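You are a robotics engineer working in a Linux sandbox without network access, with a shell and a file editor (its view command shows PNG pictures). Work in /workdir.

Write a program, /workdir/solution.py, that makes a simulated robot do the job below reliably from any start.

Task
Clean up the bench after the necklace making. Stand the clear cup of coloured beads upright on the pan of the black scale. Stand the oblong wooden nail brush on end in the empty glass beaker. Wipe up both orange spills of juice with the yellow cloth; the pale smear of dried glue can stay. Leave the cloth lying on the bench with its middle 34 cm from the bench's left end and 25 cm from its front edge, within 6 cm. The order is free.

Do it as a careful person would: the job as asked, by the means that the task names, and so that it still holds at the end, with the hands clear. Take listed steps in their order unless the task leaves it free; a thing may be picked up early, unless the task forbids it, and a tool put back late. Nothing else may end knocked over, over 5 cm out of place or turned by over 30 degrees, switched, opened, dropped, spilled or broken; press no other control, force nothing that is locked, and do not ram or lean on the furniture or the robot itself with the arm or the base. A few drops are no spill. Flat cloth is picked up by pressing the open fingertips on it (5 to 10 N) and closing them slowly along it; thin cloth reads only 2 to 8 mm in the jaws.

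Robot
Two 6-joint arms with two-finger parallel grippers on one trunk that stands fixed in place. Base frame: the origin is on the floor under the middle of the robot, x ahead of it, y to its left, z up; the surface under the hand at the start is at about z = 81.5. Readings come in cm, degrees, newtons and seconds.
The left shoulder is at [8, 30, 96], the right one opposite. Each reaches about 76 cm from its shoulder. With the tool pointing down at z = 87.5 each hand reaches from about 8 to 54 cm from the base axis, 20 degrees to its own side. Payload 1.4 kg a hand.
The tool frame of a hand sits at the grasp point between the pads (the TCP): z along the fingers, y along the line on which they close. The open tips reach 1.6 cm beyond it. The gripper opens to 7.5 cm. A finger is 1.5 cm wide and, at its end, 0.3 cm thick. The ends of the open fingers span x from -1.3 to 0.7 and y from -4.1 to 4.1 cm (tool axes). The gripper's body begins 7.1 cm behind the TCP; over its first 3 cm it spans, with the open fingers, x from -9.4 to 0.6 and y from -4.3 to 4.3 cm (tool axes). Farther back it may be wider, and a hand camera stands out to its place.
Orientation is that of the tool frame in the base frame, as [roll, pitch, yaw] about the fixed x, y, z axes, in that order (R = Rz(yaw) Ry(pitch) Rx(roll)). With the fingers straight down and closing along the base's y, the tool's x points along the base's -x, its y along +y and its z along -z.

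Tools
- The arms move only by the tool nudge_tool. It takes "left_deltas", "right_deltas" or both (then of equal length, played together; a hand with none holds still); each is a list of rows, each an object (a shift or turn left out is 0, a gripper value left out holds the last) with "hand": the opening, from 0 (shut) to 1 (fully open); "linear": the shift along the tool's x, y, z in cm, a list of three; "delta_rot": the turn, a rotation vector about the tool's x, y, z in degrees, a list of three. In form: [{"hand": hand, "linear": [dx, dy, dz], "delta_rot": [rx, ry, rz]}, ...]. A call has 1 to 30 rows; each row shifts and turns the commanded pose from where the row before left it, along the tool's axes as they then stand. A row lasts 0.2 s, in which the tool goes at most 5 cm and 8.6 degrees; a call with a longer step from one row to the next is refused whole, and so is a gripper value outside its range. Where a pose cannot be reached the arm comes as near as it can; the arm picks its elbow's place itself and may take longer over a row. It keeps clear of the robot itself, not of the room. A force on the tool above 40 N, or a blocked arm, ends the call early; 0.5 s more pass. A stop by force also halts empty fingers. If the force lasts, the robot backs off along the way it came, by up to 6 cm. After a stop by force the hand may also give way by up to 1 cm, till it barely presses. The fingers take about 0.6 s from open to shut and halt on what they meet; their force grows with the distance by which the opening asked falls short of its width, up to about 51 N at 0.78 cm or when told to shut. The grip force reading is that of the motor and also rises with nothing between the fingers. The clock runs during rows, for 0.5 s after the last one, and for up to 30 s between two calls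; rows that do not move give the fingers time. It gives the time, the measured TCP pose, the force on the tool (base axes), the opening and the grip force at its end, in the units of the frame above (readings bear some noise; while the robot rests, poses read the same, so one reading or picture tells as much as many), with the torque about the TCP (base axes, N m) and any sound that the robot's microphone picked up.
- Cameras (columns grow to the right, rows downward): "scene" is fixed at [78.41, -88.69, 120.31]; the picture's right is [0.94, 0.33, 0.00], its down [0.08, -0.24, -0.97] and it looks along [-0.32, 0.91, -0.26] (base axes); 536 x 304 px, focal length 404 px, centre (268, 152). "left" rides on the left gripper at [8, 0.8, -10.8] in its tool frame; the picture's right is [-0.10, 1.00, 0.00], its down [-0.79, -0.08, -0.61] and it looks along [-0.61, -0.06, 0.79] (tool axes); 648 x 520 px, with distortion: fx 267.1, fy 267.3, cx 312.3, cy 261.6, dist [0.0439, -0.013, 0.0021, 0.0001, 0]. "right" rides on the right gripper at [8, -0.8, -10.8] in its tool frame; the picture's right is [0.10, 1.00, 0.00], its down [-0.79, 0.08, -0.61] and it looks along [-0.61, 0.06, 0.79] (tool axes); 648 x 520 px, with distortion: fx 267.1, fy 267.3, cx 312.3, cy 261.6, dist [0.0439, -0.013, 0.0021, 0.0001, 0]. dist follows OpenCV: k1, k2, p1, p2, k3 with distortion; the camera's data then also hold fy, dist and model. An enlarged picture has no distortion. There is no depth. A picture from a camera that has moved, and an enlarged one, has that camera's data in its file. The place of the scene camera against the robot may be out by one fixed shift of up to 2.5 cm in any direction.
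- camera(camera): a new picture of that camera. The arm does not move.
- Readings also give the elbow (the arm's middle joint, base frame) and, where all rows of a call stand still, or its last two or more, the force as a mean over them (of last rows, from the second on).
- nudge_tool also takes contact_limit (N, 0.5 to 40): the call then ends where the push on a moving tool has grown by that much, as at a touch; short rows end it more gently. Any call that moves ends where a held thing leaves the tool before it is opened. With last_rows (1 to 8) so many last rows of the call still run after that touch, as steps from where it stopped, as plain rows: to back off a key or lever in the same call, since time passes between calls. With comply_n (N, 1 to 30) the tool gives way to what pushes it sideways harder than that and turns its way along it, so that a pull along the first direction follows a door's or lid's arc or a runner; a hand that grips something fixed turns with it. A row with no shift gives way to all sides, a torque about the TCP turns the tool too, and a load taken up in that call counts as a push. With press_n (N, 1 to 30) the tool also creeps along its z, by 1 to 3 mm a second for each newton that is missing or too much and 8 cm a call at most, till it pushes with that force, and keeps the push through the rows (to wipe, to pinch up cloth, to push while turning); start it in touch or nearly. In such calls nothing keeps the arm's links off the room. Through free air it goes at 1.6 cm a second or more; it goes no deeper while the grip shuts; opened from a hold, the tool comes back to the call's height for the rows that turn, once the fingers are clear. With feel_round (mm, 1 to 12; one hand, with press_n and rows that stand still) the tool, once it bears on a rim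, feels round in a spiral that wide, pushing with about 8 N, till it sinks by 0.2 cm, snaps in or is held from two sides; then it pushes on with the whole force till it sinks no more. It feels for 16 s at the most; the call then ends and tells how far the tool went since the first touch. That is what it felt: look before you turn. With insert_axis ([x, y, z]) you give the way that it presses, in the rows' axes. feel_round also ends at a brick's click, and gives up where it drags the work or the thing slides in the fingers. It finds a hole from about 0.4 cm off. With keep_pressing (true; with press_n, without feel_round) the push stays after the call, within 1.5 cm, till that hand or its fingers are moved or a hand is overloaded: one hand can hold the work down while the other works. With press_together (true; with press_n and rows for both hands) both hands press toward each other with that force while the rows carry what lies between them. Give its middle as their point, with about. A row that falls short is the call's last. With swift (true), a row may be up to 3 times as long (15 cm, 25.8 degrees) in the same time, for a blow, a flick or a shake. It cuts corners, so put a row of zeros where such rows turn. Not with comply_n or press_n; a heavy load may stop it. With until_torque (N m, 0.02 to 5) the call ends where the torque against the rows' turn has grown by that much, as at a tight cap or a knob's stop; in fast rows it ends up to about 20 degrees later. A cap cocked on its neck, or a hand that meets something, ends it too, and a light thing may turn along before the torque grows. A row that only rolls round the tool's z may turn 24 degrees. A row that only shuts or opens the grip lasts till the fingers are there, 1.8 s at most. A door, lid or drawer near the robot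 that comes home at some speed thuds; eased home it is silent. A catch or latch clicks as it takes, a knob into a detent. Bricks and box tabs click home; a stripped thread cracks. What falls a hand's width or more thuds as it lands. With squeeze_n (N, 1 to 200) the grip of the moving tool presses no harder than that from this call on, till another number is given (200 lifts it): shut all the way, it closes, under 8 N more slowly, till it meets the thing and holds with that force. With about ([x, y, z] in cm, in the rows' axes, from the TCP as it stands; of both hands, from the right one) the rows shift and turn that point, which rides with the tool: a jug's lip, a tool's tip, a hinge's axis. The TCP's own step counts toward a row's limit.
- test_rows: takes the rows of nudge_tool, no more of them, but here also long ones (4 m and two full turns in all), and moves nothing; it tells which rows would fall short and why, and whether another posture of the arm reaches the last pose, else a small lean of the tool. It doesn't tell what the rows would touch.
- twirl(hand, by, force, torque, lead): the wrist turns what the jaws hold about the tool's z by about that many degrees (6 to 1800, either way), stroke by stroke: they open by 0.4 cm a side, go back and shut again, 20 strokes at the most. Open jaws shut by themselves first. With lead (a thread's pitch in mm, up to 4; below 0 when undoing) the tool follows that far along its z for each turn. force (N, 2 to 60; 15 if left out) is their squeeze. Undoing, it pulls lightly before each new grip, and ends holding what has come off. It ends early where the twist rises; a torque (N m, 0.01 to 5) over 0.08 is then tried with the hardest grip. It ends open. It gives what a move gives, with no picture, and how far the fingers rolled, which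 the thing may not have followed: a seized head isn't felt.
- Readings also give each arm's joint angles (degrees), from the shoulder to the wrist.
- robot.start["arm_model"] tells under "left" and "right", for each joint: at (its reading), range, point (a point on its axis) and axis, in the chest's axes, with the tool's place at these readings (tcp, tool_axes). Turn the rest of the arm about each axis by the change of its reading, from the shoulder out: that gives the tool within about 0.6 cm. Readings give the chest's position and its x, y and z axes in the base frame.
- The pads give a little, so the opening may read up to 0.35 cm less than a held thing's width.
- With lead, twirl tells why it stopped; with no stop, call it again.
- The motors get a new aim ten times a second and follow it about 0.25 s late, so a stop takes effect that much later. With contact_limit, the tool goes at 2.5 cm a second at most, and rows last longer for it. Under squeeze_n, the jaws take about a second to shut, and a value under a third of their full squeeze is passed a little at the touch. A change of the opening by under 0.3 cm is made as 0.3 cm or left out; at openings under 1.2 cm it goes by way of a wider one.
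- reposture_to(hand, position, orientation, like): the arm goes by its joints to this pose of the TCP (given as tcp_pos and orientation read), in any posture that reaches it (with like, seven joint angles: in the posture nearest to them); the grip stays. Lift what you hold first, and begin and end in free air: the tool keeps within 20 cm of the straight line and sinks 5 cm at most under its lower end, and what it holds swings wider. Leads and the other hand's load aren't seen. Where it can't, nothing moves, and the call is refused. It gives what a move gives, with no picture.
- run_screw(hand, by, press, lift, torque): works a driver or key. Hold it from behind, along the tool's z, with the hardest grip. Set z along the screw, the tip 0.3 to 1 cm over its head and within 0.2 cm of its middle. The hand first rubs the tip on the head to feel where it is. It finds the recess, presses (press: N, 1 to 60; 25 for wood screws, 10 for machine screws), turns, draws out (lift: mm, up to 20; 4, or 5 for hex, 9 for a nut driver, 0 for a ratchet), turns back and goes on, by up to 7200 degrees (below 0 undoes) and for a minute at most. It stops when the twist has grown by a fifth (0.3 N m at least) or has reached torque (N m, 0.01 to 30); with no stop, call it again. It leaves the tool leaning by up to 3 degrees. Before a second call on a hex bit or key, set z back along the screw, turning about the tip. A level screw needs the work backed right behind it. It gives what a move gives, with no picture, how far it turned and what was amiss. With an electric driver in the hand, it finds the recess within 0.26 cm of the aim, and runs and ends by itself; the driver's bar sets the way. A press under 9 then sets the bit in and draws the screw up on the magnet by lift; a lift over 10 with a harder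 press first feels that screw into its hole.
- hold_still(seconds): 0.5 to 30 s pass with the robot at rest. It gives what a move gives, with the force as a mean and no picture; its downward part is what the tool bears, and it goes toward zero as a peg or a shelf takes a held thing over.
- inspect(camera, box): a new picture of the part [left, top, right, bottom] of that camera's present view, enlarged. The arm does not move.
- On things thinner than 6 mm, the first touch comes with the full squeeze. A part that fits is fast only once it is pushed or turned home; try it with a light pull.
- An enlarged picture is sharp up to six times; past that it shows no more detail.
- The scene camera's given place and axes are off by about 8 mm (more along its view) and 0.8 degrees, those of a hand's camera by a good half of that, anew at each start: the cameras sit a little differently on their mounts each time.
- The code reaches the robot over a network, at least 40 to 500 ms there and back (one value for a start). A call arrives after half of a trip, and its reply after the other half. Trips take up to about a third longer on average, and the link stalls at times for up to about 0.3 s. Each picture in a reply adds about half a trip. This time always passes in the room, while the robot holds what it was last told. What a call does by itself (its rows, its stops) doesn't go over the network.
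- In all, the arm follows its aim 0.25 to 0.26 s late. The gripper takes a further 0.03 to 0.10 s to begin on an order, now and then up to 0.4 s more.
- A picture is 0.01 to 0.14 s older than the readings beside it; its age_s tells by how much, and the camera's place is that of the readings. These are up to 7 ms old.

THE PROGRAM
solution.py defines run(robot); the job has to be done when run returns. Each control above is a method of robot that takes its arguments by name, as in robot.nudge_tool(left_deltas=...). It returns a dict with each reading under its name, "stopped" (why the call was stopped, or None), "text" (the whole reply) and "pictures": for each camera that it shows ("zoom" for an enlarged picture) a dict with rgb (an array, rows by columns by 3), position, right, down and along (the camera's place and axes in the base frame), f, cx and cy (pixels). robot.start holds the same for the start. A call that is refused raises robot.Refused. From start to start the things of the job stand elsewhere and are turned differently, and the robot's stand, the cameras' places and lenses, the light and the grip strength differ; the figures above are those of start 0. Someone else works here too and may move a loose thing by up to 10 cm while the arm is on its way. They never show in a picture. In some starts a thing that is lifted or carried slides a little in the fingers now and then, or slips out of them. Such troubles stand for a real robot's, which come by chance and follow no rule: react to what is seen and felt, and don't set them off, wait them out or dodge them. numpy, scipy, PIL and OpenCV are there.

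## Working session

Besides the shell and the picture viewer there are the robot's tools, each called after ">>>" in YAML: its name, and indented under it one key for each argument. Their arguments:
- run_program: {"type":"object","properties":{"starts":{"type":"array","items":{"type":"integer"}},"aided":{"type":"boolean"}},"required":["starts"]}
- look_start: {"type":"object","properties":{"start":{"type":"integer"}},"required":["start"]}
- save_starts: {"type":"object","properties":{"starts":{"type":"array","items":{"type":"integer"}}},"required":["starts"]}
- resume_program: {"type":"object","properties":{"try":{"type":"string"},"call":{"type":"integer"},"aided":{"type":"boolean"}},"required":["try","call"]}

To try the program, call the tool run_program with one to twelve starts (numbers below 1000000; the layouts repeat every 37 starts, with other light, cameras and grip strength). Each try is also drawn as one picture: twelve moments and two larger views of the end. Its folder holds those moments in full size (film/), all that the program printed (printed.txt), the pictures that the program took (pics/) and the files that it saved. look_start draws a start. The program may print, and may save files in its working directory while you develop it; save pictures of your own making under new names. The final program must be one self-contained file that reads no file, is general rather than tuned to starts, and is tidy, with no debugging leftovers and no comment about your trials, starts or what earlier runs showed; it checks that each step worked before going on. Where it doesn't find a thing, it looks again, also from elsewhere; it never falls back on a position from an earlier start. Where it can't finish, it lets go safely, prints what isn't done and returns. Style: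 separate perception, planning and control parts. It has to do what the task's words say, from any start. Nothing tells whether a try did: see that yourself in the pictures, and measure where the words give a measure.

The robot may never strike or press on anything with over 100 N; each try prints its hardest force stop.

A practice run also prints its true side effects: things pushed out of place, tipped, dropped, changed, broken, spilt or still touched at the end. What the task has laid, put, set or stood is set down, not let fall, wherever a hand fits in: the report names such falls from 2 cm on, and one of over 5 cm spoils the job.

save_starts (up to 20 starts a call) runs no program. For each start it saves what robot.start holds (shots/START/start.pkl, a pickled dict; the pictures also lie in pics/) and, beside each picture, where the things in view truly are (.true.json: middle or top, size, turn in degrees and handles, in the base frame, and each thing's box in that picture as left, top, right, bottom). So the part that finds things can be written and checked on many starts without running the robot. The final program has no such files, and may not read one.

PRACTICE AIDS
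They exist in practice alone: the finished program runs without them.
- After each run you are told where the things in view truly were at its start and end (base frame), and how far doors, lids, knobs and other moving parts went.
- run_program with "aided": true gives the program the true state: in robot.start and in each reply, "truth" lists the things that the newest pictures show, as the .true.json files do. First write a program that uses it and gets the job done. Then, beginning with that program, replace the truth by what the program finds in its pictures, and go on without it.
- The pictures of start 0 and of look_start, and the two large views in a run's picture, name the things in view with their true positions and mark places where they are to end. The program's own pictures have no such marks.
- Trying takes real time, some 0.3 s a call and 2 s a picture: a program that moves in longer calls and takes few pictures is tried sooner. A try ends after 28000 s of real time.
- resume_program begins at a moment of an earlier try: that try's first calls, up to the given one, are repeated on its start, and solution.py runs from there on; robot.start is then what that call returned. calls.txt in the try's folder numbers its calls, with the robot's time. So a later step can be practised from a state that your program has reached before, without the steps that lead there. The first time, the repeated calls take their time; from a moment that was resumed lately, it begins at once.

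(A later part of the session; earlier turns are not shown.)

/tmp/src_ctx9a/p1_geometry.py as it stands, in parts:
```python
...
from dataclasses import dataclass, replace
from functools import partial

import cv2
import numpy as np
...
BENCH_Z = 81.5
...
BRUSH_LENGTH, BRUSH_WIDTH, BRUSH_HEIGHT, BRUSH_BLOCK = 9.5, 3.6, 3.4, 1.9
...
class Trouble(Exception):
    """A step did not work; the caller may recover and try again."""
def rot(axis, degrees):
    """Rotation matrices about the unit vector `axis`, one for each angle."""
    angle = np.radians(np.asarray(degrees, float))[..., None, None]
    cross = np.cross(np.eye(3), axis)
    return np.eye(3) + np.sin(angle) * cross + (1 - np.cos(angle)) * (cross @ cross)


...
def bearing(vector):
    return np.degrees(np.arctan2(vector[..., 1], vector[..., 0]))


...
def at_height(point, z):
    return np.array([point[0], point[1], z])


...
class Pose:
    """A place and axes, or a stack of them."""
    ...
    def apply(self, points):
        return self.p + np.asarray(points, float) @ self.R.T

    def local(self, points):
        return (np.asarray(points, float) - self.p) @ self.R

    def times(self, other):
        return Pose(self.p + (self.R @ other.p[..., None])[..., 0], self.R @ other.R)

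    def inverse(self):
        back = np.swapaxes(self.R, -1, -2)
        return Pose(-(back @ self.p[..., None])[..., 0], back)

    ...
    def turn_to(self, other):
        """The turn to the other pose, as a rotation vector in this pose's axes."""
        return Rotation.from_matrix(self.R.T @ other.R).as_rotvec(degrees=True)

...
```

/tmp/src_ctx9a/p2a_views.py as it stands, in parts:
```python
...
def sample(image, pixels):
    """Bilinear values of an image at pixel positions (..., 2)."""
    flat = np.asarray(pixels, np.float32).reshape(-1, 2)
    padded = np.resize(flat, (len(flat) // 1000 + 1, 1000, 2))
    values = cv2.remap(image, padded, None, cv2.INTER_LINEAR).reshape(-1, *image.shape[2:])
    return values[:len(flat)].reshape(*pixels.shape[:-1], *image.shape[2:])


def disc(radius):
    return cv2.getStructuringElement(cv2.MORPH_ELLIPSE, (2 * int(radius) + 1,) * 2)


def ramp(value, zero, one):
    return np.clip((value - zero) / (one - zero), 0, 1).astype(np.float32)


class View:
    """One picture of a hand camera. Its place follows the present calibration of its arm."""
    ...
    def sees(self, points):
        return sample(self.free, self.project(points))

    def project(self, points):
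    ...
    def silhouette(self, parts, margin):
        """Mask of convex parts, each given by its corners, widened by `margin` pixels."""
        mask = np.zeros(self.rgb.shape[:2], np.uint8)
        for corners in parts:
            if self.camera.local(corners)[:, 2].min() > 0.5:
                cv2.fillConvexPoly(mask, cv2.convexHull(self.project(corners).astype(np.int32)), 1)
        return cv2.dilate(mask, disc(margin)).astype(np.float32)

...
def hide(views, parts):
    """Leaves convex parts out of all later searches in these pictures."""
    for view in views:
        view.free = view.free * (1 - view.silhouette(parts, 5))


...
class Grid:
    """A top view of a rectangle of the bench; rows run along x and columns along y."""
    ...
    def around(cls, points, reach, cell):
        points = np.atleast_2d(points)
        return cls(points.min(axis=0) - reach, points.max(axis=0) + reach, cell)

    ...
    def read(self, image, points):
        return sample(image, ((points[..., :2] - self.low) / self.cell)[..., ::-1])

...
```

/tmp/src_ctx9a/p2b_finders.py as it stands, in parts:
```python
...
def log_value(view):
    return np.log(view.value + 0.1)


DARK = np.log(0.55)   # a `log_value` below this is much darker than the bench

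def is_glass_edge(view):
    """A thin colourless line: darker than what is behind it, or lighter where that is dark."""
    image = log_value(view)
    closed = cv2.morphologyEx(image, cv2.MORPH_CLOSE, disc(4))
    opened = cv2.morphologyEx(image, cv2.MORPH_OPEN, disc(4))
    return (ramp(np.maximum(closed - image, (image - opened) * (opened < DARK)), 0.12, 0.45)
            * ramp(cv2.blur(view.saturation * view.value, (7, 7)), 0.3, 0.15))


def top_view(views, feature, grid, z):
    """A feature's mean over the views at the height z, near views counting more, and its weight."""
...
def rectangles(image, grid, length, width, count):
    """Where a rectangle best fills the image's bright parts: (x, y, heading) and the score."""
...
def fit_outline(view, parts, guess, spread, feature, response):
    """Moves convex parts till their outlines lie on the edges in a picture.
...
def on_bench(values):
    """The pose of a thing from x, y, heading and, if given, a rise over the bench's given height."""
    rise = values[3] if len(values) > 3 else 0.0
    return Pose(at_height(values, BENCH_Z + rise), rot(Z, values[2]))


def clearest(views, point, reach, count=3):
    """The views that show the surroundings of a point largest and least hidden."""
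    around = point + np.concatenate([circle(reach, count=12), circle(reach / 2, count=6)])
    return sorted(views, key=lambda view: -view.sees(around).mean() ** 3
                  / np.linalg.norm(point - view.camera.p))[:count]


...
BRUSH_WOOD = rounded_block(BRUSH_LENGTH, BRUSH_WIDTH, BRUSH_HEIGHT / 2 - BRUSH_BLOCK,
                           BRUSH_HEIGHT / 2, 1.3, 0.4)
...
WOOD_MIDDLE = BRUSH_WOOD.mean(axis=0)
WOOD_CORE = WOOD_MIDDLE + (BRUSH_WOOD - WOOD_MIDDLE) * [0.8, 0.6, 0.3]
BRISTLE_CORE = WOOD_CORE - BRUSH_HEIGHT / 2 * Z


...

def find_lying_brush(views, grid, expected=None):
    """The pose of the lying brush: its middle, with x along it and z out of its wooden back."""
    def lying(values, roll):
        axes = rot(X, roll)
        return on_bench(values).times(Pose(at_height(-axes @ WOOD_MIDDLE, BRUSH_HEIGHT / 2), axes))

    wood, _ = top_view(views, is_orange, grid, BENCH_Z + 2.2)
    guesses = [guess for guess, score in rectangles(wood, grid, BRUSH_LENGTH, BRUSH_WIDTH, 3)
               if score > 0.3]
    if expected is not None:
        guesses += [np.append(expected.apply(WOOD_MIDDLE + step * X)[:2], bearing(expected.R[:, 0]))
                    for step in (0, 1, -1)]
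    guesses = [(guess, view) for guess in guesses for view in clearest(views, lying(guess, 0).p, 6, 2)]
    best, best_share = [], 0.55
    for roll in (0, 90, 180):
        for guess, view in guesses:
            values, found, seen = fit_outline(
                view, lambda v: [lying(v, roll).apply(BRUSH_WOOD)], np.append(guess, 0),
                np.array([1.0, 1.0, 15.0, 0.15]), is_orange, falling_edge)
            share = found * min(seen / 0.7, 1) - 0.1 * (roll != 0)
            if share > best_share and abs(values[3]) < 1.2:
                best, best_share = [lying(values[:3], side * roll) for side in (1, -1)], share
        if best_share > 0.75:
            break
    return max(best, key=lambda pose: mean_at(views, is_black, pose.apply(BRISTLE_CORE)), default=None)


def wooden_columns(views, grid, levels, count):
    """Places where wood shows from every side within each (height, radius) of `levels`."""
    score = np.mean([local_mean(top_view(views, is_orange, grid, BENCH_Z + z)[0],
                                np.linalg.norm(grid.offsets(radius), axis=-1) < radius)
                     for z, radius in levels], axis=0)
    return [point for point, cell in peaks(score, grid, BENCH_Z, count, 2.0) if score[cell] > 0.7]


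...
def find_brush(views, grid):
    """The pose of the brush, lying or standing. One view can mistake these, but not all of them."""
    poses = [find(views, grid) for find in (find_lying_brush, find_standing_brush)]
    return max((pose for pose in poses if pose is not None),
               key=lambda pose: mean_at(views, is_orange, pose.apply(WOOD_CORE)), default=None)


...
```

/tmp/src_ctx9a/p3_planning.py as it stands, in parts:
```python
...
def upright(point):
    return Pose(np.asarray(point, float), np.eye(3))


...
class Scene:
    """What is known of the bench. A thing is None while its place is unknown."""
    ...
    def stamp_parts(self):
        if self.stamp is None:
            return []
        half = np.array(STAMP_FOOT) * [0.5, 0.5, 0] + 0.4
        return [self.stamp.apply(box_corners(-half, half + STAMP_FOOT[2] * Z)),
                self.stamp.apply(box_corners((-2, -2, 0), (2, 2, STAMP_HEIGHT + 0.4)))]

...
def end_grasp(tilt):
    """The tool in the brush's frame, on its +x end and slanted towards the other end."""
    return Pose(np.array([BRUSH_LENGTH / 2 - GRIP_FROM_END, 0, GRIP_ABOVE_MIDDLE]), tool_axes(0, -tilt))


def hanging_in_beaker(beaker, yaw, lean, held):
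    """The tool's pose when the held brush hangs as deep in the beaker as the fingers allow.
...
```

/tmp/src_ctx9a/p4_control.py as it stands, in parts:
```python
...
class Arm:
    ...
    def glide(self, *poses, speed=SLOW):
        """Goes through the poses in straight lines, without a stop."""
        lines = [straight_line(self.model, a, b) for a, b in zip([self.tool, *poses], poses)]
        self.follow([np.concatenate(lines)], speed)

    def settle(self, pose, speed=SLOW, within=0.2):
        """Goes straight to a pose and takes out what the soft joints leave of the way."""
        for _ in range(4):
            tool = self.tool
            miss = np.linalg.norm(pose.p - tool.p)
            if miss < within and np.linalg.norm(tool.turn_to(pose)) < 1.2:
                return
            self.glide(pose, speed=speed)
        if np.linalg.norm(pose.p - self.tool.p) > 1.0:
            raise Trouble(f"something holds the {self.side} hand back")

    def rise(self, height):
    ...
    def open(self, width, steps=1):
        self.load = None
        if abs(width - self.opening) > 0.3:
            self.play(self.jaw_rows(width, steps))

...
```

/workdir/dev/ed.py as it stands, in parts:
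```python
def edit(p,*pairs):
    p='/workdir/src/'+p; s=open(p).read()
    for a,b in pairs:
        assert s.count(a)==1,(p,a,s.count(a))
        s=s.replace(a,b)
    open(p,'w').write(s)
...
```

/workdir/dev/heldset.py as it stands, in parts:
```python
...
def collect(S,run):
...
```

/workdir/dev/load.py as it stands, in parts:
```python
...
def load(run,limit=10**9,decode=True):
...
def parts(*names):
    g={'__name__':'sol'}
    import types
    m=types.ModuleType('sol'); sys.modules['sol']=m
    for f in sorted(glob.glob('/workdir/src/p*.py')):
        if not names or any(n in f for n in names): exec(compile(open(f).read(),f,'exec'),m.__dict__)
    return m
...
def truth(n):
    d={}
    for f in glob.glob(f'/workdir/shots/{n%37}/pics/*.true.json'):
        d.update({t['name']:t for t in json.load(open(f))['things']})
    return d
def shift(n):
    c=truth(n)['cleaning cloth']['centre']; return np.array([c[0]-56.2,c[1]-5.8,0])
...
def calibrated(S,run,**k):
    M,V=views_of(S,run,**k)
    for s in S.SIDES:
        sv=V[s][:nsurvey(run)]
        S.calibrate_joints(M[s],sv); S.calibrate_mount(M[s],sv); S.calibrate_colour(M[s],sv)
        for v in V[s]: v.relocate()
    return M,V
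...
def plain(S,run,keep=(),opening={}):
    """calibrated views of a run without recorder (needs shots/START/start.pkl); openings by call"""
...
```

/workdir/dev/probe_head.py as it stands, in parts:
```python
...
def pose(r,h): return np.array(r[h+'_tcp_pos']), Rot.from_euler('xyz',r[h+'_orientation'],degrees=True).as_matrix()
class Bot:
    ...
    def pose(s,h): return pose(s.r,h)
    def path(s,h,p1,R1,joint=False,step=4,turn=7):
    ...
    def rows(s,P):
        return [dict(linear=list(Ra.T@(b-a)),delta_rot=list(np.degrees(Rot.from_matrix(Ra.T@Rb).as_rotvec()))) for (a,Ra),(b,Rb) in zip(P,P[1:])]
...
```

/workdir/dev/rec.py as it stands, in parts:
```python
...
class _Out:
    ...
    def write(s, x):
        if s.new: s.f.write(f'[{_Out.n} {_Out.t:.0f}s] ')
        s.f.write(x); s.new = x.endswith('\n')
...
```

```bash
cd /workdir && cat > dev/carry.py <<'E'
"""carry.py runs.. : commanded path of the brush while carried (least x, greatest z), and the misses when lowering"""
import sys,re,warnings; sys.path.insert(0,'/workdir/dev'); warnings.simplefilter('ignore')
from load import *
S=parts(); R=S.Rotation
for d in sys.argv[1:]:
    run=os.path.basename(d); L=load(run,decode=False); txt=open(d+'/out.txt').read()
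    grips=[int(m) for m in re.findall(r'\[(\d+) \d+s\] brush grip',txt)]; rel=[int(m) for m in re.findall(r'\[(\d+) \d+s\] released',txt)]
    if not rel: continue
    g=max(c for c in grips if c<rel[0]); side=next(k for k in L[g][1] if 'deltas' in k)[:-7]; last=L[g][2]; pts=[]; miss=[]; lastcam=0
    for i in range(g+1,rel[0]):
        n,k,r=L[i]
        if n=='camera': miss=[]
        if n=='nudge_tool':
            P=S.Pose(np.array(last[side+'_tcp_pos']),R.from_euler('xyz',last[side+'_orientation'],degrees=True).as_matrix())
            if any('hand' in row for row in k[side+'_deltas']): break
            for row in k[side+'_deltas']:
                P=P.times(S.Pose(np.array(row['linear']),R.from_rotvec(row['delta_rot'],degrees=True).as_matrix())); pts.append(P.apply([2.7,0,1.8]))
            miss.append((round(r[side+'_tcp_pos'][2]-P.p[2],1)))
        if 'time' in r: last=r
    pts=np.array(pts); print(run,side,'from',pts[0].round(0),'to',pts[-1].round(0),'min x',pts[:,0].min().round(0),'max z',pts[:,2].max().round(0),'rows',len(pts),'miss',np.array(miss))
E
python3 dev/carry.py runs/0{26,28,29,31}_* | cut -c1-150
```

```text
026_start101 left from [45. 34. 83.] to [ 28. -12.  89.] min x 27.0 max z 102.0 rows 76 miss [0.1 0.  0. ]
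026_start106 left from [42. 13. 84.] to [ 32. -21.  90.] min x 31.0 max z 106.0 rows 71 miss [ 1.5  0.   0.1 -0. ]
026_start108 left from [44. 24. 83.] to [ 32. -23.  89.] min x 28.0 max z 106.0 rows 79 miss [ 1.5 -0.   0.1 -0. ]
026_start109 left from [42. 22. 84.] to [ 36. -18.  89.] min x 36.0 max z 102.0 rows 81 miss [ 0.  -0.1 -0.1]
026_start110 left from [38. 13. 83.] to [ 34. -25.  88.] min x 28.0 max z 106.0 rows 80 miss [ 1.7 -0.1  0.   0.1]
026_start134 left from [46. 42. 83.] to [31. 15. 89.] min x 31.0 max z 106.0 rows 68 miss [-0.   0.  -0.1]
026_start74 left from [46. 30. 83.] to [ 28. -18.  89.] min x 27.0 max z 105.0 rows 82 miss [ 1.2 -0.1  0.1  0. ]
026_start75 left from [42. 54. 83.] to [25. 16. 88.] min x 24.0 max z 101.0 rows 67 miss [ 0.2 -0.   0.1]
026_start84 left from [42.  9. 83.] to [ 23. -23.  91.] min x 23.0 max z 106.0 rows 93 miss [ 1.4 -0.4 -0.2  0.6  0.  -0.2]
026_start89 left from [42. 22. 84.] to [ 22. -18.  89.] min x 22.0 max z 102.0 rows 81 miss [ 0.5  0.  -0.1  0.1]
028_start2003 left from [42. 34. 83.] to [ 33. -15.  89.] min x 33.0 max z 101.0 rows 89 miss [ 0.3 -0.2 -0.2  0.4 -0.1  0.1]
028_start2011 left from [44. 28. 84.] to [ 29. -23.  90.] min x 26.0 max z 106.0 rows 81 miss [ 1.6 -0.1  0.   0. ]
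028_start2019 left from [45. 16. 83.] to [ 25. -22.  90.] min x 25.0 max z 103.0 rows 79 miss [ 1.   0.  -0.1 -0. ]
028_start2024 left from [46. 30. 84.] to [ 30. -21.  88.] min x 28.0 max z 105.0 rows 80 miss [ 1.4 -0.1  0.1 -0. ]
028_start2030 left from [42. 14. 84.] to [ 32. -22.  90.] min x 31.0 max z 106.0 rows 73 miss [ 1.6 -0.1  0.1  0.1]
028_start2036 left from [43. 54. 83.] to [25. 17. 88.] min x 25.0 max z 102.0 rows 67 miss [0. 0. 0.]
028_start3100 left from [42. 25. 83.] to [ 33. -23.  90.] min x 28.0 max z 106.0 rows 77 miss [ 1.6 -0.   0.  -0. ]
028_start3107 left from [44. 20. 83.] to [ 33. -24.  88.] min x 33.0 max z 106.0 rows 93 miss [ 1.1  0.2  0.3  0.1 -0. ]
028_start3113 left from [42. 34. 83.] to [ 33. -14.  89.] min x 33.0 max z 102.0 rows 78 miss [-0.1  0.1  0.1]
028_start3122 left from [46. 21. 83.] to [ 32. -20.  88.] min x 29.0 max z 105.0 rows 76 miss [ 1.5  0.  -0.   0.1]
028_start3128 left from [48. 22. 83.] to [ 28. -22.  90.] min x 28.0 max z 102.0 rows 83 miss [ 1.2  0.   0.1 -0. ]
028_start3135 left from [46. 26. 83.] to [ 27. -12.  89.] min x 27.0 max z 102.0 rows 82 miss [ 0.3  0.1 -0.2  0. ]
029_start4001 left from [42. 34. 83.] to [ 33. -15.  89.] min x 33.0 max z 101.0 rows 78 miss [ 0.2  0.  -0.1]
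029_start4008 left from [43. 32. 84.] to [ 26. -18.  90.] min x 26.0 max z 102.0 rows 84 miss [ 0.5 -0.  -0.  -0.1]
029_start4012 left from [45. 28. 83.] to [ 40. -13.  88.] min x 40.0 max z 102.0 rows 76 miss [ 0.4 -0.1  0.2  0.1]
029_start4023 left from [45. 34. 83.] to [ 27. -12.  89.] min x 27.0 max z 102.0 rows 79 miss [ 0.5 -0.   0.  -0.1]
029_start4029 left from [47. 30. 84.] to [ 24. -20.  89.] min x 23.0 max z 101.0 rows 156 miss [ 0.3  0.  -0.   0.3]
029_start5105 left from [44. 20. 83.] to [ 33. -24.  89.] min x 28.0 max z 105.0 rows 81 miss [ 1.7  0.2 -0.  -0.2]
029_start5111 left from [42. 34. 83.] to [ 33. -15.  89.] min x 33.0 max z 101.0 rows 85 miss [ 0.4 -0.1  0.1 -0.1]
029_start5116 left from [42. 10. 83.] to [ 23. -24.  90.] min x 23.0 max z 103.0 rows 82 miss [ 1.2 -0.2  0.3 -0.   0.1]
029_start5131 left from [46. 26. 83.] to [ 26. -13.  89.] min x 26.0 max z 102.0 rows 75 miss [ 0.6 -0.  -0.  -0. ]
029_start5139 left from [47. 30. 84.] to [ 24. -20.  90.] min x 24.0 max z 102.0 rows 93 miss [ 0.6 -0.1  0.1 -0. ]
031_start4029 left from [46. 30. 84.] to [ 24. -20.  90.] min x 24.0 max z 101.0 rows 96 miss [ 0.7 -0.   0.1 -0.6 -0.9 -0.3  1.7]
031_start5116 left from [42.  9. 83.] to [ 23. -23.  91.] min x 23.0 max z 102.0 rows 85 miss [ 0.6  0.1 -0.1  0. ]
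031_start5124 left from [45. 16. 83.] to [ 39. -21.  89.] min x 39.0 max z 106.0 rows 80 miss [ 1.3  0.1 -0.1  0.1]
031_start7401 left from [47. 58. 83.] to [25. 16. 88.] min x 25.0 max z 102.0 rows 73 miss [ 0.3 -0.1  0.2 -0. ]
031_start7406 left from [45. 31. 84.] to [ 27. -20.  91.] min x 27.0 max z 103.0 rows 93 miss [ 0.4 -0.  -0.   0. ]
031_start7410 left from [41.  9. 83.] to [ 23. -23.  90.] min x 23.0 max z 106.0 rows 87 miss [ 1.2  0.3 -0.   0.1]
031_start7415 left from [43. 22. 83.] to [ 23. -18.  89.] min x 22.0 max z 102.0 rows 75 miss [ 0.9  0.1 -0.2 -0.1]
031_start7418 left from [45. 13. 83.] to [ 39. -22.  89.] min x 39.0 max z 107.0 rows 72 miss [1.7 0.  0.1 0. ]
031_start7422 left from [46. 28. 84.] to [ 24. -17.  88.] min x 24.0 max z 101.0 rows 104 miss [ 0.9  0.3 -0.2  0. ]
031_start7423 left from [46. 53. 84.] to [31. 15. 89.] min x 31.0 max z 103.0 rows 74 miss [ 0.4 -0.2  0.1  0. ]
031_start7430 left from [42. 30. 84.] to [ 24. -18.  89.] min x 24.0 max z 103.0 rows 78 miss [ 0.7  0.1 -0.  -0. ]
031_start7433 left from [47. 30. 84.] to [ 24. -20.  90.] min x 24.0 max z 102.0 rows 93 miss [ 0.7 -0.1  0.   0. ]
```

```bash
cd /workdir && cat > dev/settles.py <<'E'
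"""settles.py runs.. : misses along repeated moves to one pose"""
import sys,re,warnings; sys.path.insert(0,'/workdir/dev'); warnings.simplefilter('ignore')
from load import *
S=parts(); R=S.Rotation; seqs=[]
for d in sys.argv[1:]:
    run=os.path.basename(d); L=load(run,decode=False); last=L[0][2]; prev=None
    for i,(n,k,r) in enumerate(L):
        if n=='nudge_tool':
            side=next(x for x in k if 'deltas' in x)[:-7]; rows=k[side+'_deltas']
            if all('linear' in row for row in rows):
                P=S.Pose(np.array(last[side+'_tcp_pos']),R.from_euler('xyz',last[side+'_orientation'],degrees=True).as_matrix())
                for row in rows: P=P.times(S.Pose(np.array(row['linear']),R.from_rotvec(row['delta_rot'],degrees=True).as_matrix()))
                m=np.linalg.norm(P.p-r[side+'_tcp_pos'])
                if prev is not None and np.linalg.norm(prev-P.p)<.12: seqs[-1][2].append(m)
                else: seqs.append((run,i,[m]))
                prev=P.p
            else: prev=None
        if 'time' in r: last=r
for k in range(4):
    a=np.array([s[2][k] for s in seqs if len(s[2])>max(k,1)]); print(k,len(a),np.percentile(a,[50,90,99,100]))
for s in seqs:
    if len(s[2])>1 and (max(s[2][1:])>.95 or s[2][0]>2.1): print(s[0],s[1],np.array(s[2]))
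E
python3 dev/settles.py runs/0{25,26,28,29,31}_* | cut -c1-150
```

```text
0 523 [0.61 0.96 1.65 1.68]
1 523 [0.22 0.93 0.96 1.05]
2 144 [0.45 0.98 1.08 1.14]
3 36 [0.22 0.48 1.05 1.08]
025_start100 100 [0.98 0.94 0.95]
025_start100 124 [0.95 0.95 0.99]
025_start102 90 [0.94 0.95 1.02]
025_start103 104 [0.93 0.91 0.92 1.08]
025_start96 99 [0.95 0.96 0.97]
025_start96 125 [0.95 0.96 1.03]
025_start97 48 [1.16 1.05 0.37 0.28]
026_start101 99 [0.93 0.95 0.97]
026_start101 122 [0.92 0.95]
026_start110 96 [0.95 0.94 1.02]
026_start134 128 [0.91 0.96 0.76]
026_start84 115 [0.95 0.94 0.98]
026_start84 160 [0.95 0.95 0.87]
028_start2003 95 [0.94 0.95 1.05]
028_start2011 92 [0.91 0.95 0.96]
028_start2024 93 [0.96 0.91 1.1 ]
028_start2024 117 [0.95 0.96 0.97]
028_start2036 109 [0.97 0.94 0.99]
028_start3107 90 [0.91 0.96 0.97]
028_start3122 141 [0.96 0.96 0.9 ]
028_start3122 163 [0.95 0.93 0.96 1.  ]
028_start3128 97 [0.97 0.97 0.9 ]
029_start4001 90 [0.94 0.91 1.01]
029_start4008 91 [0.93 0.96 0.85]
029_start4029 243 [0.94 0.91 1.14]
029_start5131 92 [0.96 0.93 0.98]
031_start4029 100 [0.92 0.91 1.04]
031_start5116 111 [0.94 0.94 0.99]
031_start5124 113 [0.9  0.96 0.92]
031_start7401 156 [0.97 0.94 1.  ]
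031_start7410 113 [0.96 0.95]
031_start7415 105 [0.93 0.95 0.99]
031_start7418 112 [0.94 0.94 0.97]
031_start7422 100 [0.91 0.98 0.83]
031_start7430 110 [0.9  0.94 1.03]
031_start7433 120 [0.94 1.02]
031_start7433 144 [0.92 0.99]
```

```bash
cd /workdir && cat > /tmp/d.py <<'E'
import sys; sys.path.insert(0,'/workdir/dev')
from load import *
S=parts(); bk=np.array([30,-20,91.])
for g in (1.5,2,2.5):
  S.GRIP_FROM_END=g
  for t in (15,20,25,30):
    h=S.end_grasp(t).inverse(); P=S.hanging_in_beaker(bk,np.zeros(4),np.array([0,3,6,9.]),h)
    print(g,t,(P.times(h).p[:,2]-4.75-81.9).round(2))
E
python3 /tmp/d.py; grep -h "held brush" runs/0{22,23,25,26,28,29,31}_*/out.txt | python3 -c "
import sys,re,numpy as np
np.set_printoptions(suppress=True,precision=2)
A=[[float(x) for x in re.findall(r'-?\d+\.\d*',l.split('brush')[1])] for l in sys.stdin]
print(sum(len(a)<7 for a in A),len(A)); A=np.array([a for a in A if len(a)==7]); print(np.percentile(A,[0,2,10,50,90,98,100],axis=0))"
```

```text
1.5 15 [1.42 1.35 1.29 1.24]
1.5 20 [1.34 1.27 1.21 1.23]
1.5 25 [1.26 1.19 1.12 1.38]
1.5 30 [1.48 1.1  1.04 1.52]
2 15 [1.92 1.85 1.79 1.73]
2 20 [1.84 1.77 1.71 1.72]
2 25 [1.76 1.69 1.62 1.87]
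2 30 [1.98 1.6  1.54 1.48]
2.5 15 [2.42 2.35 2.29 2.23]
2.5 20 [2.34 2.27 2.2  2.14]
2.5 25 [2.26 2.19 2.12 2.06]
2.5 30 [2.48 2.1  2.03 1.97]
0 255
[[  3.48   0.52  -0.18   1.33  -0.44 -13.43  -2.6 ]
 [  3.48   2.51  -0.13   1.4   -0.37  -6.38  -1.06]
 [  3.49   2.59  -0.08   1.51  -0.23  -3.51  -0.66]
 [  3.5    2.79  -0.01   1.82  -0.02  -0.42  -0.05]
 [  3.51   2.95   0.08   2.09   0.19   3.16   0.63]
 [  3.53   3.02   0.13   2.28   0.46   5.5    1.  ]
 [  3.65   3.15   0.27   3.88   0.87  10.12   1.44]]
```

```bash
cd /workdir && cat > dev/dbg18.py <<'E'
import sys,warnings; sys.path.insert(0,'/workdir/dev'); warnings.simplefilter('ignore')
from load import *
S=parts(); items=[]
M,V=plain(S,'032_start20460',keep=[75,77,79,81,83,85,87,89,111,116],opening={111:6.2,116:6.2}); al=[v for s in V for v in V[s] if v.call>70]; at=np.array([42.4,8.4,83.2])
items+=[(v,at) for v in S.clearest(al,at,6,5)[1:]]
M,V=plain(S,'032_start20172',keep=[127,115,98,113],opening={127:6.2}); at=np.array([24,-6,83.2]); items+=[(v,at) for s in V for v in V[s] if v.call in (127,115,98)]
for f in sorted(glob.glob('/tmp/br/*.pkl'))[::12]:
    M,looks=pickle.load(open(f,'rb')); c,(p,s,j,o),pose,stamp,was=looks[0]
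    items.append((S.View({**p,'rgb':cv2.imdecode(p['rgb'],1)},M[s],j,o),pose[0]))
ims=[]
def rough(v,im):
    k=S.disc(3); return cv2.blur(np.minimum(cv2.morphologyEx(im,cv2.MORPH_CLOSE,k)-cv2.morphologyEx(im,cv2.MORPH_OPEN,k),.4),(5,5))
for v,at in items:
    t=[(np.clip(v.balanced,0,1.2)*200).astype(np.uint8)[...,::-1].copy()]+[cv2.cvtColor((f*255).clip(0,255).astype(np.uint8),cv2.COLOR_GRAY2BGR) for f in (rough(v,S.log_value(v))/.4,rough(v,v.saturation)/.4)]
    ims.append(np.vstack([cv2.getRectSubPix(x,(130,170),tuple(v.project(at).astype(float)))[::-1,::-1] for x in t]))
cv2.imwrite('/workdir/view/a.png',np.hstack(ims))
E
python3 dev/dbg18.py
```

```text
(no output)
```

View /workdir/view/a.png

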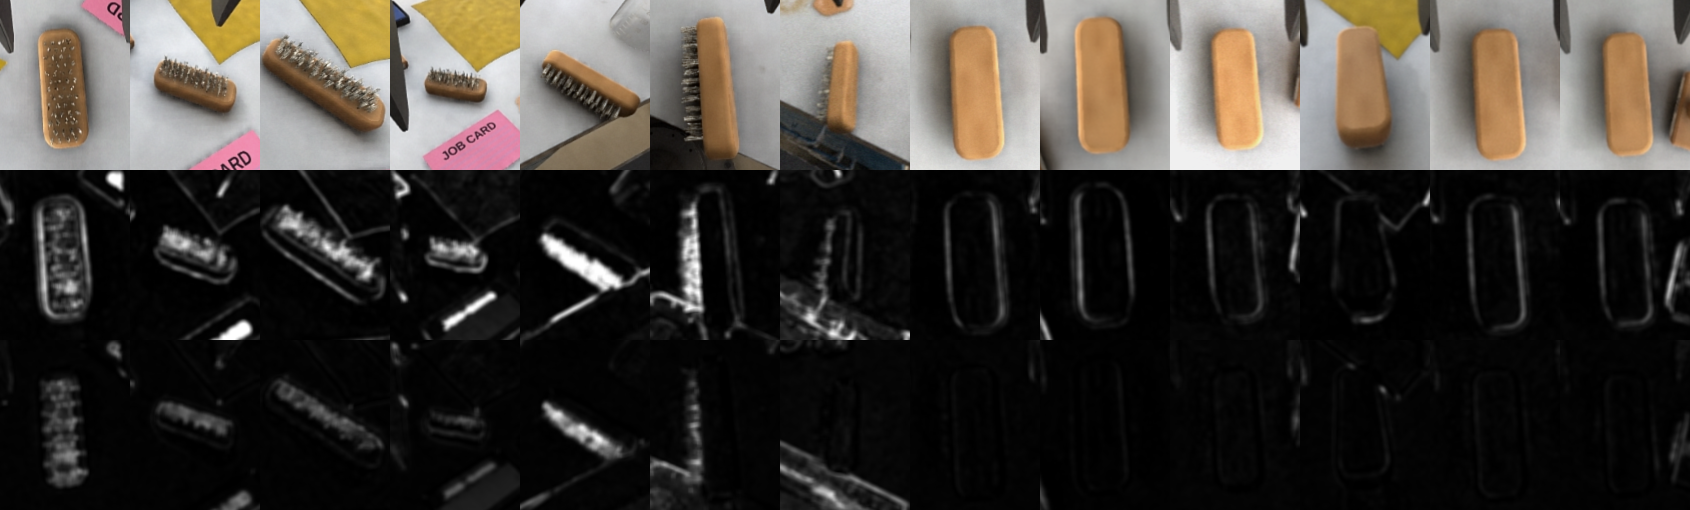

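```bash
cd /workdir && cat dev/ed.py && python3 - <<'E'
import sys; sys.path.insert(0,'/workdir/dev')
from ed import *
edit('p2b_finders.py',('''def is_glass_edge(view):
    """A thin colourless line: darker than what is behind it, or lighter where that is dark."""
    image = log_value(view)
    closed = cv2.morphologyEx(image, cv2.MORPH_CLOSE, disc(4))
    opened = cv2.morphologyEx(image, cv2.MORPH_OPEN, disc(4))
    return (ramp(np.maximum(closed - image, (image - opened) * (opened < DARK)), 0.12, 0.45)
            * ramp(cv2.blur(view.saturation * view.value, (7, 7)), 0.3, 0.15))
''','''def without_lines(image, radius):
    """The image without its thin dark lines, and without its thin light ones."""
    return [cv2.morphologyEx(image, way, disc(radius)) for way in (cv2.MORPH_CLOSE, cv2.MORPH_OPEN)]


def is_glass_edge(view):
    """A thin colourless line: darker than what is behind it, or lighter where that is dark."""
    image = log_value(view)
    closed, opened = without_lines(image, 4)
    return (ramp(np.maximum(closed - image, (image - opened) * (opened < DARK)), 0.12, 0.45)
            * ramp(cv2.blur(view.saturation * view.value, (7, 7)), 0.3, 0.15))


def is_bristly(view):
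    """Thin dark and light streaks, close together."""
    closed, opened = without_lines(log_value(view), 3)
    return ramp(cv2.blur(closed - opened, (5, 5)), 0.04, 0.12)
'''),
('''BRISTLE_CORE = WOOD_CORE - BRUSH_HEIGHT / 2 * Z
''','''BRISTLES = np.array([(x, y, z) for x in np.linspace(-3.3, 3.3, 12) for y in (-0.8, 0, 0.8)
                     for z in (-0.7, -1.3)])
RESTING_ROLLS = (0, 180, 75, -75)   # on its bristles, on its back, or on one side and propped on them
'''))
s=open('/workdir/src/p2b_finders.py').read()
a=s.index('def find_lying_brush'); b=s.index('def wooden_columns')
s=s[:a]+'''def bristle_evidence(views, brush):
    """From 1, if bristles show wherever this pose has them in sight, down to -1 if none do."""
    points, votes = brush.apply(BRISTLES), []
    for view in clearest(views, brush.p, 6):
        pixels, from_behind = view.project(points), brush.local(view.camera.p)[2] > 0
        hidden = from_behind * sample(view.silhouette([brush.apply(BRUSH_WOOD)], 1), pixels)
        votes.append(view.sees(points) * (1 - hidden) * (2 * sample(is_bristly(view), pixels) - 1))
    return np.mean(votes)


def find_lying_brush(views, grid, expected=None):
    """The lying brush as the jaws will square it: its middle, x along it and z out of its back."""
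    def lying(values, roll):
        axes = rot(X, roll)
        return on_bench(values).times(Pose(at_height(-axes @ WOOD_MIDDLE, BRUSH_HEIGHT / 2), axes))

    wood, _ = top_view(views, is_orange, grid, BENCH_Z + 2.2)
    guesses = [guess for guess, score in rectangles(wood, grid, BRUSH_LENGTH, BRUSH_WIDTH, 3)
               if score > 0.3]
    if expected is not None:
        guesses += [np.append(expected.apply(WOOD_MIDDLE + step * X)[:2], bearing(expected.R[:, 0]))
                    for step in (0, 1, -1)]
    guesses = [(guess, view) for guess in guesses for view in clearest(views, lying(guess, 0).p, 6, 2)]
    best, best_score = None, 0.55
    for (guess, view), roll in product(guesses, RESTING_ROLLS):
        values, found, seen = fit_outline(
            view, lambda v: [lying(v, roll).apply(BRUSH_WOOD)], np.append(guess, 0),
            np.array([1.0, 1.0, 15.0, 0.15]), is_orange, falling_edge)
        share = found * min(seen / 0.7, 1)
        if share > 0.45 and abs(values[3]) < 1.2:
            score = share + 0.5 * bristle_evidence(views, lying(values, roll))
            if score > best_score:
                best, best_score = lying(values[:3], 90 * round(roll / 90)), score
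    return best


'''+s[b:]
open('/workdir/src/p2b_finders.py','w').write(s)
edit('p1_geometry.py',('from functools import partial\n','from functools import partial\nfrom itertools import product\n'))
edit('p4_control.py',('''        for _ in range(4):
            tool = self.tool
            miss = np.linalg.norm(pose.p - tool.p)
            if miss < within and np.linalg.norm(tool.turn_to(pose)) < 1.2:
                return
            self.glide(pose, speed=speed)
        if np.linalg.norm(pose.p - self.tool.p) > 1.0:
            raise Trouble(f"something holds the {self.side} hand back")
''','''        for lag in (2.5, 1.5, 1.3, 1.0):
            tool = self.tool
            if np.linalg.norm(pose.p - tool.p) < within and np.linalg.norm(tool.turn_to(pose)) < 1.2:
                return
            self.glide(pose, speed=speed)
            if np.linalg.norm(pose.p - self.tool.p) > lag:
                raise Trouble(f"something holds the {self.side} hand back")
'''))
E
cat > dev/rolltest.py <<'E'
"""rolltest.py : scores of each roll for the awkward brushes of run 032"""
import sys,warnings,time; sys.path.insert(0,'/workdir/dev'); warnings.simplefilter('ignore')
from load import *
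def spied(S):
    fo,be=S.fit_outline,S.bristle_evidence; log=[]; last=[]
    def spy(*a): r=fo(*a); last[:]=r; return r
    def spy2(views,b): e=be(views,b); log.append((round(np.degrees(np.arctan2(np.cross(S.Z,b.R[:,0])@-b.R[:,2],b.R[2,2]))),b.p,last[1]*min(last[2]/.7,1),e,last[0][3])); return e
    S.fit_outline,S.bristle_evidence=spy,spy2; return log
def table(log):
    best={}
    for roll,p,sh,e,rise in log:
        k=abs(roll) if abs(roll)==180 else roll
        if sh+.5*e>best.get(k,(-9,))[0]: best[k]=(sh+.5*e,sh,e,rise)
    log.clear(); return best
def show(best): return '  '.join(f'{k}: {v[0]:.2f} ({v[1]:.2f} {v[2]:+.2f} r{v[3]:+.1f})' for k,v in sorted(best.items(),key=lambda kv:-kv[1][0]))
if __name__=='__main__':
  S=parts(); log=spied(S)
  for run,svs,cs in (('032_start20172',[(92,123),(131,161),(171,202),(205,236)],[127,166,241,279,320,361]),('032_start20460',[(75,106),(146,177),(211,241)],[111,116,182,184,246,248])):
    calls=[int(l.split()[0]) for l in open(f'/workdir/runs/{run}/calls.txt') if 'camera' in l]
    for a,z in svs:
        M,V=plain(S,run,keep=[c for c in calls if a<=c<=z]); vs=[v for s in V for v in V[s] if a<=v.call<=z]
        S.hide(vs,S.Scene(stamp=S.upright([53,30,81.5])).stamp_parts()); t=time.time()
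        b=S.find_brush(vs,S.Grid((19,-45),(62,30),.3)); print(run,a,b and (b.p,b.R[:,2].round(1)),show(table(log)),round(time.time()-t,1))
    M,V=plain(S,run,keep=cs,opening={c:6.2 for c in cs})
    for v in [v for s in V for v in V[s] if v.call in cs]:
        t=time.time(); r=S.find_lying_brush([v],S.Grid.around(b.p,16,.2),b); print('  ',v.call,r and (r.p,r.R[:,2].round(1)),show(table(log)),round(time.time()-t,1))
E
python3 dev/rolltest.py | sed 's/array//g'
```

```text
def edit(p,*pairs):
    p='/workdir/src/'+p; s=open(p).read()
    for a,b in pairs:
        assert s.count(a)==1,(p,a,s.count(a))
        s=s.replace(a,b)
    open(p,'w').write(s)
def between(p,a,b,new):
    """replace from the start of a up to (not including) b; b=None: to the end"""
    p='/workdir/src/'+p; s=open(p).read(); assert s.count(a)==1,(a,s.count(a)); i=s.index(a); j=len(s) if b is None else s.index(b,i+1)
    open(p,'w').write(s[:i]+new+s[j:])
032_start20172 92 (([23.66, -5.31, 83.2 ]), ([ 0.4, -0.9,  0. ])) 75: 1.18 (1.00 +0.36 r+0.3)  0: 0.66 (0.66 +0.00 r-0.5)  180: 0.61 (0.94 -0.65 r-0.2)  -75: 0.41 (0.64 -0.45 r+0.1) 2.4
032_start20172 131 (([23.56, -5.56, 83.2 ]), ([ 0.4, -0.9,  0. ])) 75: 1.18 (1.00 +0.35 r+0.3)  0: 1.02 (1.00 +0.03 r-0.2)  180: 0.58 (0.96 -0.77 r+0.3)  -75: 0.45 (0.71 -0.51 r+0.4) 2.8
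032_start20172 171 (([23.6 , -5.07, 83.2 ]), ([ 0.4, -0.9,  0. ])) 75: 1.11 (0.93 +0.37 r+0.1)  -75: 0.82 (0.94 -0.23 r+0.3)  0: 0.53 (0.53 +0.00 r-0.1)  180: 0.46 (0.53 -0.16 r+0.0) 2.1
032_start20172 205 (([23.63, -5.37, 83.2 ]), ([ 0.4, -0.9,  0. ])) 75: 1.17 (1.00 +0.33 r+0.3)  0: 0.64 (0.64 +0.00 r-0.1)  180: 0.53 (0.85 -0.63 r-0.2)  -75: 0.42 (0.66 -0.47 r+0.1) 2.5
   127 (([23.78, -5.34, 83.2 ]), ([ 0.4, -0.9,  0. ])) 75: 1.39 (1.00 +0.78 r+0.6)  -75: 0.66 (0.95 -0.58 r+0.1)  0: 0.51 (0.51 +0.00 r+0.2)  180: 0.28 (0.46 -0.37 r-0.1) 1.6
   166 (([23.9 , -5.35, 83.2 ]), ([ 0.4, -0.9,  0. ])) 75: 1.36 (0.99 +0.75 r+0.6)  -75: 0.71 (1.00 -0.58 r+0.5)  0: 0.51 (0.51 +0.00 r+0.2)  180: -0.02 (0.47 -1.00 r+0.0) 2.0
   241 (([23.79, -5.35, 83.2 ]), ([ 0.4, -0.9,  0. ])) 75: 1.38 (0.99 +0.78 r+0.6)  -75: 0.69 (1.00 -0.62 r+0.3)  0: 0.52 (0.52 +0.00 r+0.1)  180: 0.22 (0.48 -0.53 r-0.2) 2.1
   279 (([23.76, -5.39, 83.2 ]), ([ 0.4, -0.9,  0. ])) 75: 1.35 (1.00 +0.71 r+0.6)  -75: 0.69 (1.00 -0.62 r+0.4)  0: 0.55 (0.55 +0.00 r+0.2)  180: 0.24 (0.46 -0.45 r-0.1) 1.7
   320 (([23.92, -5.33, 83.2 ]), ([ 0.4, -0.9,  0. ])) 75: 1.33 (1.00 +0.65 r+0.6)  -75: 0.72 (1.00 -0.56 r+0.6)  0: 0.55 (0.55 +0.00 r+0.2)  180: -0.01 (0.49 -1.00 r+0.0) 1.6
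   361 (([23.79, -5.36, 83.2 ]), ([ 0.4, -0.9,  0. ])) 75: 1.36 (0.99 +0.74 r+0.6)  -75: 0.71 (1.00 -0.59 r+0.3)  0: 0.52 (0.52 +0.00 r+0.2)  180: 0.22 (0.48 -0.53 r-0.2) 1.2
032_start20460 75 (([42.71,  8.27, 83.2 ]), ([ 0., -0., -1.])) 180: 1.31 (0.99 +0.64 r+0.0)  -75: 1.01 (0.99 +0.03 r-0.2)  0: 0.99 (0.99 +0.00 r-0.6)  75: 0.44 (0.47 -0.06 r-0.0) 5.1
032_start20460 146 (([42.8 ,  7.72, 83.2 ]), ([ 0., -0., -1.])) 180: 1.35 (1.00 +0.71 r+0.1)  0: 1.00 (1.00 +0.00 r-0.6)  -75: 0.96 (0.98 -0.03 r+0.0)  75: 0.51 (0.71 -0.41 r-0.2) 3.2
032_start20460 211 (([42.74,  7.64, 83.2 ]), ([ 0., -0., -1.])) 180: 1.40 (1.00 +0.79 r+0.1)  -75: 1.09 (0.98 +0.22 r-0.4)  0: 0.99 (0.99 +0.00 r-0.7)  75: 0.40 (0.48 -0.14 r-0.1) 2.4
   111 (([42.52,  8.24, 83.2 ]), ([ 0., -0., -1.])) 180: 1.17 (1.00 +0.34 r+0.3)  0: 1.00 (1.00 +0.00 r-0.7)  75: 0.58 (0.64 -0.10 r-0.4)  -75: 0.46 (0.46 +0.00 r-0.0) 1.1
   116 (([42.42,  8.18, 83.2 ]), ([ 0., -0., -1.])) 180: 1.31 (1.00 +0.61 r+0.3)  0: 1.00 (1.00 +0.00 r-1.0)  75: 0.55 (0.61 -0.11 r-0.6)  -75: 0.31 (0.56 -0.51 r-0.6) 1.1
   182 (([42.63,  7.87, 83.2 ]), ([ 0., -0., -1.])) 180: 1.28 (1.00 +0.56 r+0.3)  0: 1.00 (1.00 +0.00 r-0.8)  75: 0.80 (0.67 +0.27 r-0.4)  -75: 0.46 (0.46 -0.00 r-0.0) 1.7
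   184 (([42.58,  7.89, 83.2 ]), ([ 0., -0., -1.])) 180: 1.26 (1.00 +0.51 r+0.3)  0: 1.00 (1.00 +0.00 r-1.0)  75: 0.57 (0.60 -0.06 r-0.5)  -75: 0.35 (0.59 -0.49 r-0.6) 1.5
   246 (([42.61,  7.76, 83.2 ]), ([ 0., -0., -1.])) 180: 1.24 (1.00 +0.47 r+0.3)  0: 1.00 (1.00 +0.00 r-0.8)  75: 0.64 (0.60 +0.08 r-0.4)  -75: 0.40 (0.56 -0.32 r-0.4) 1.4
   248 (([42.6,  7.9, 83.2]), ([ 0., -0., -1.])) 180: 1.33 (1.00 +0.66 r+0.3)  0: 1.00 (1.00 +0.00 r-1.0)  75: 0.56 (0.62 -0.11 r-0.6)  -75: 0.27 (0.54 -0.55 r-0.7) 1.6
```

```bash
cd /workdir && cat dev/survtest.py; cat > dev/brushtest.py <<'E'
"""brushtest.py [runs]: the lying-brush finder on cached close looks, against what the run found"""
import sys,warnings,time; sys.path.insert(0,'/workdir/dev'); warnings.simplefilter('ignore')
from rolltest import *
S=parts(); log=spied(S); rows=[]
for f in sorted(glob.glob('/tmp/br/*.pkl')):
    run=os.path.basename(f)[:-4]
    if sys.argv[1:] and not any(run.endswith(a) for a in sys.argv[1:]): continue
    M,looks=pickle.load(open(f,'rb'))
    for c,(p,s,j,o),pose,stamp,was in looks:
        if abs(pose[1,2])>.5 or len(was) and np.linalg.norm(was-pose[0])>12: continue
        v=S.View({**p,'rgb':cv2.imdecode(p['rgb'],1)},M[s],j,o); e=S.Pose(pose[0],np.transpose([pose[1],np.cross(pose[2],pose[1]),pose[2]]))
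        if len(stamp): S.hide([v],S.Scene(stamp=S.upright(stamp)).stamp_parts())
        t=time.time(); b=S.find_lying_brush([v],S.Grid.around(e.p,16,.2),e); t=time.time()-t; T=table(log)
        d=9 if b is None or not len(was) else np.linalg.norm(b.p-was); own=T.get(0,[0])[0]; other=max([x[0] for k,x in T.items() if k]+[0])
        rows.append((d,own,own-other,T.get(180,(0,0,-1))[2],t))
        if d>.3 or own<.72 or own-other<.2: print(run,c,'was',was,'now',None if b is None else b.p,show(T),flush=True)
print(len(rows),np.percentile(rows,[0,10,50,90,100],axis=0).T)
E
(time python3 dev/brushtest.py) > /tmp/bt.txt 2>&1 &
cat > dev/survroll.py <<'E'
"""survroll.py runs.. : margin of the right roll in first surveys"""
import sys,warnings,time,gc; sys.path.insert(0,'/workdir/dev'); warnings.simplefilter('ignore')
from rolltest import *
S=parts(); log=spied(S); rows=[]
for d in sys.argv[1:]:
    run=os.path.basename(d); n=int(run.split('start')[1]); M,V=calibrated(S,run,limit=40); vs=[v for s in V for v in V[s][:8]]
    sh=shift(n); b=S.find_lying_brush(vs,S.Grid((19+sh[0],-62),(82,41+sh[1]),.3)); T=table(log); own=T.get(0,[0])[0]; other=max([x[0] for k,x in T.items() if k]+[0])
    e=9 if b is None else np.linalg.norm(b.p[:2]-truth(n)['nail brush']['centre'][:2]); rows.append((e,own,own-other))
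    if e>1.2 or own<.75 or own-other<.15: print(run,round(e,1),show(T),flush=True)
    del M,V,vs; gc.collect()
print(len(rows),np.percentile(rows,[0,10,50,90,100],axis=0).T)
E
python3 -c "
import sys; sys.path.insert(0,'dev')
from load import *
print(list(truth(0)))"; time python3 dev/survroll.py runs/0{28,29,31}_*; wait; cat /tmp/bt.txt
```

```text
"""survtest.py [runs...] : first survey of each run against the truth"""
import sys,warnings,re; sys.path.insert(0,'/workdir/dev'); warnings.simplefilter('ignore')
from load import *
from multiprocessing import Pool
def one(run):
    S=parts(); S.print=print if os.environ.get('V') else lambda *a:None
    n=int(run.split('start')[1]); T=truth(n)
    M,V=calibrated(S,run,limit=45); k=nsurvey(run); views=V['left'][:k]+V['right'][:k]
    job=S.Job.__new__(S.Job); job.scene=S.Scene(); job.models=list(M.values())
    try: job.perceive(views)
    except S.Trouble as t: return f'{run} {t}'
    sc=job.scene; out=run.ljust(13); sh=shift(n)
    def e(name,p,t):
        if p is None: return f' {name} NONE!!!'
        d=np.linalg.norm(np.asarray(p)[:2]-np.asarray(t)[:2]); return f' {name} {d:.1f}'+('!!!' if d>1.5 else '')
    out+=e('corner',sc.corner,np.array([20,40,0])+sh)+e('scale',sc.scale and sc.scale.p,np.array([60,-23,0])+sh)+e('cup',sc.cup,T['bead cup']['centre'])
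    out+=e('beaker',sc.beaker,T['lab beaker']['centre'])+e('brush',sc.brush and sc.brush.p,T['nail brush']['centre'])+e('stamp',sc.stamp and sc.stamp.p,np.array([53,30,0])+sh)
    out+=e('cloth',None if sc.cloth is None else sc.cloth.mean(0),T['cleaning cloth']['centre'])
    out+=e('spills',None if sc.spills is None else sc.spills.mean(0),np.array([34.1,8.5,0])+sh)+(f' {len(sc.spills)*.09:.0f}' if sc.spills is not None else '')+(' INBEAKER!!!' if sc.brush_in_beaker else '')
    return out+e('card',None if sc.card is None else sc.card.mean(0),np.array([32,27,0])+sh)
if __name__=='__main__':
    runs=sys.argv[1:] or sorted(os.path.basename(r) for r in glob.glob('/workdir/runs/*_start*') if int(os.path.basename(r)[:3])>=9 and os.path.exists(r+'/rec.pkl') and os.path.basename(r)[:3] not in ('010','011','012','013'))
    if os.environ.get("V"):
        for r in runs: print(one(r))
        sys.exit()
    with Pool(os.cpu_count()) as p:
        for o in p.imap(one,runs): print(o)
['bead cup', 'kitchen scale pan', 'nail brush', 'lab beaker', 'cleaning cloth', 'long workbench', 'index card', 'rubber stamp', 'battery tester', 'plywood offcut', 'ink pad', 'left spring contact', 'battery tray', 'kitchen scale tare button', 'rechargeable battery', 'battery charger']
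029_start5124 1.0 0: 0.92 (0.93 -0.00 r+0.3)  -75: 0.83 (0.85 -0.03 r+0.5)  75: 0.44 (0.57 -0.26 r-0.0)  180: 0.36 (0.86 -1.00 r+0.7)
029_start5131 0.5 0: 0.98 (0.98 +0.00 r+0.4)  -75: 0.92 (0.98 -0.10 r+0.6)  180: 0.47 (0.94 -0.96 r+0.9)  75: 0.23 (0.47 -0.49 r-0.1)
031_start4029 1.2 0: 0.95 (0.98 -0.06 r+0.3)  -75: 0.61 (0.65 -0.07 r+0.4)  180: 0.42 (0.82 -0.80 r+0.8)  75: 0.41 (0.57 -0.33 r-0.1)
031_start5124 1.1 0: 0.92 (0.92 -0.00 r+0.3)  -75: 0.87 (0.89 -0.04 r+0.5)  75: 0.46 (0.57 -0.22 r-0.0)  180: 0.37 (0.87 -1.00 r+0.7)
031_start7418 0.5 0: 0.93 (0.93 +0.00 r+0.2)  -75: 0.90 (0.91 -0.03 r+0.5)  75: 0.45 (0.55 -0.20 r-0.0)  180: 0.41 (0.90 -0.99 r+0.8)
031_start7433 1.2 0: 0.97 (0.95 +0.03 r+0.2)  -75: 0.66 (0.69 -0.06 r+0.4)  75: 0.48 (0.59 -0.22 r-0.1)  180: 0.44 (0.91 -0.94 r+0.9)
35 [[0.07 0.14 0.47 1.03 1.24]
 [0.89 0.92 1.   1.   1.01]
 [0.03 0.15 0.38 0.49 0.5 ]]
022_start76 60 was [] now None 
026_start101 60 was [44.83 33.71 83.2 ] now [44.83 33.7  83.2 ] 0: 0.70 (0.70 +0.00 r+0.3)  75: 0.06 (0.46 -0.80 r-0.0)
028_start3128 58 was [47.88 22.36 83.2 ] now [48.25 22.53 83.2 ] -75: 0.71 (0.71 +0.00 r+0.1)  0: 0.70 (0.70 +0.00 r-0.0)  180: 0.42 (0.61 -0.36 r+0.2)  75: 0.28 (0.64 -0.72 r+0.0)
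029_start5124 214 was [] now [36.39  2.98 83.2 ] 75: 0.91 (0.80 +0.22 r+0.1)  -75: 0.43 (0.77 -0.68 r+0.1)  180: 0.34 (0.51 -0.34 r-0.1)
029_start5124 255 was [36.45  3.11 83.2 ] now [36.4   2.96 83.2 ] 75: 0.97 (0.85 +0.24 r+0.1)  0: 0.49 (0.49 +0.00 r+0.3)  -75: 0.41 (0.74 -0.66 r+0.1)  180: 0.33 (0.50 -0.33 r-0.1)
029_start5124 258 was [] now [36.36  2.8  83.2 ] 75: 0.80 (0.68 +0.23 r-0.2)  0: 0.47 (0.47 +0.00 r-0.2)  -75: 0.38 (0.73 -0.69 r-0.1)  180: 0.37 (0.54 -0.33 r-0.4)
029_start5124 331 was [] now [36.23  2.85 83.2 ] 75: 0.69 (0.71 -0.05 r-0.4)  0: 0.49 (0.49 +0.00 r+0.1)  -75: 0.35 (0.67 -0.64 r+0.2)  180: 0.30 (0.47 -0.33 r-0.1)
029_start5124 372 was [36.3   3.02 83.2 ] now [36.32  2.86 83.2 ] 75: 0.73 (0.63 +0.20 r-0.1)  0: 0.48 (0.48 +0.00 r+0.0)  -75: 0.37 (0.66 -0.58 r+0.0)  180: 0.14 (0.52 -0.77 r+0.1)
029_start5124 375 was [] now [36.15  0.62 83.2 ] 75: 0.88 (0.67 +0.42 r-0.7)  -75: 0.36 (0.70 -0.68 r-0.2)
233 [[ 0.    0.    0.    0.01  9.  ]
 [ 0.    0.99  1.    1.    1.  ]
 [-0.91  0.5   0.65  0.74  0.8 ]
 [-1.   -1.   -1.   -0.93 -0.33]
 [ 0.57  0.91  1.55  1.87  2.31]]

real	6m3.686s
user	5m24.679s
sys	0m0.785s
real	2m44.069s
user	2m26.858s
sys	0m1.025s
```

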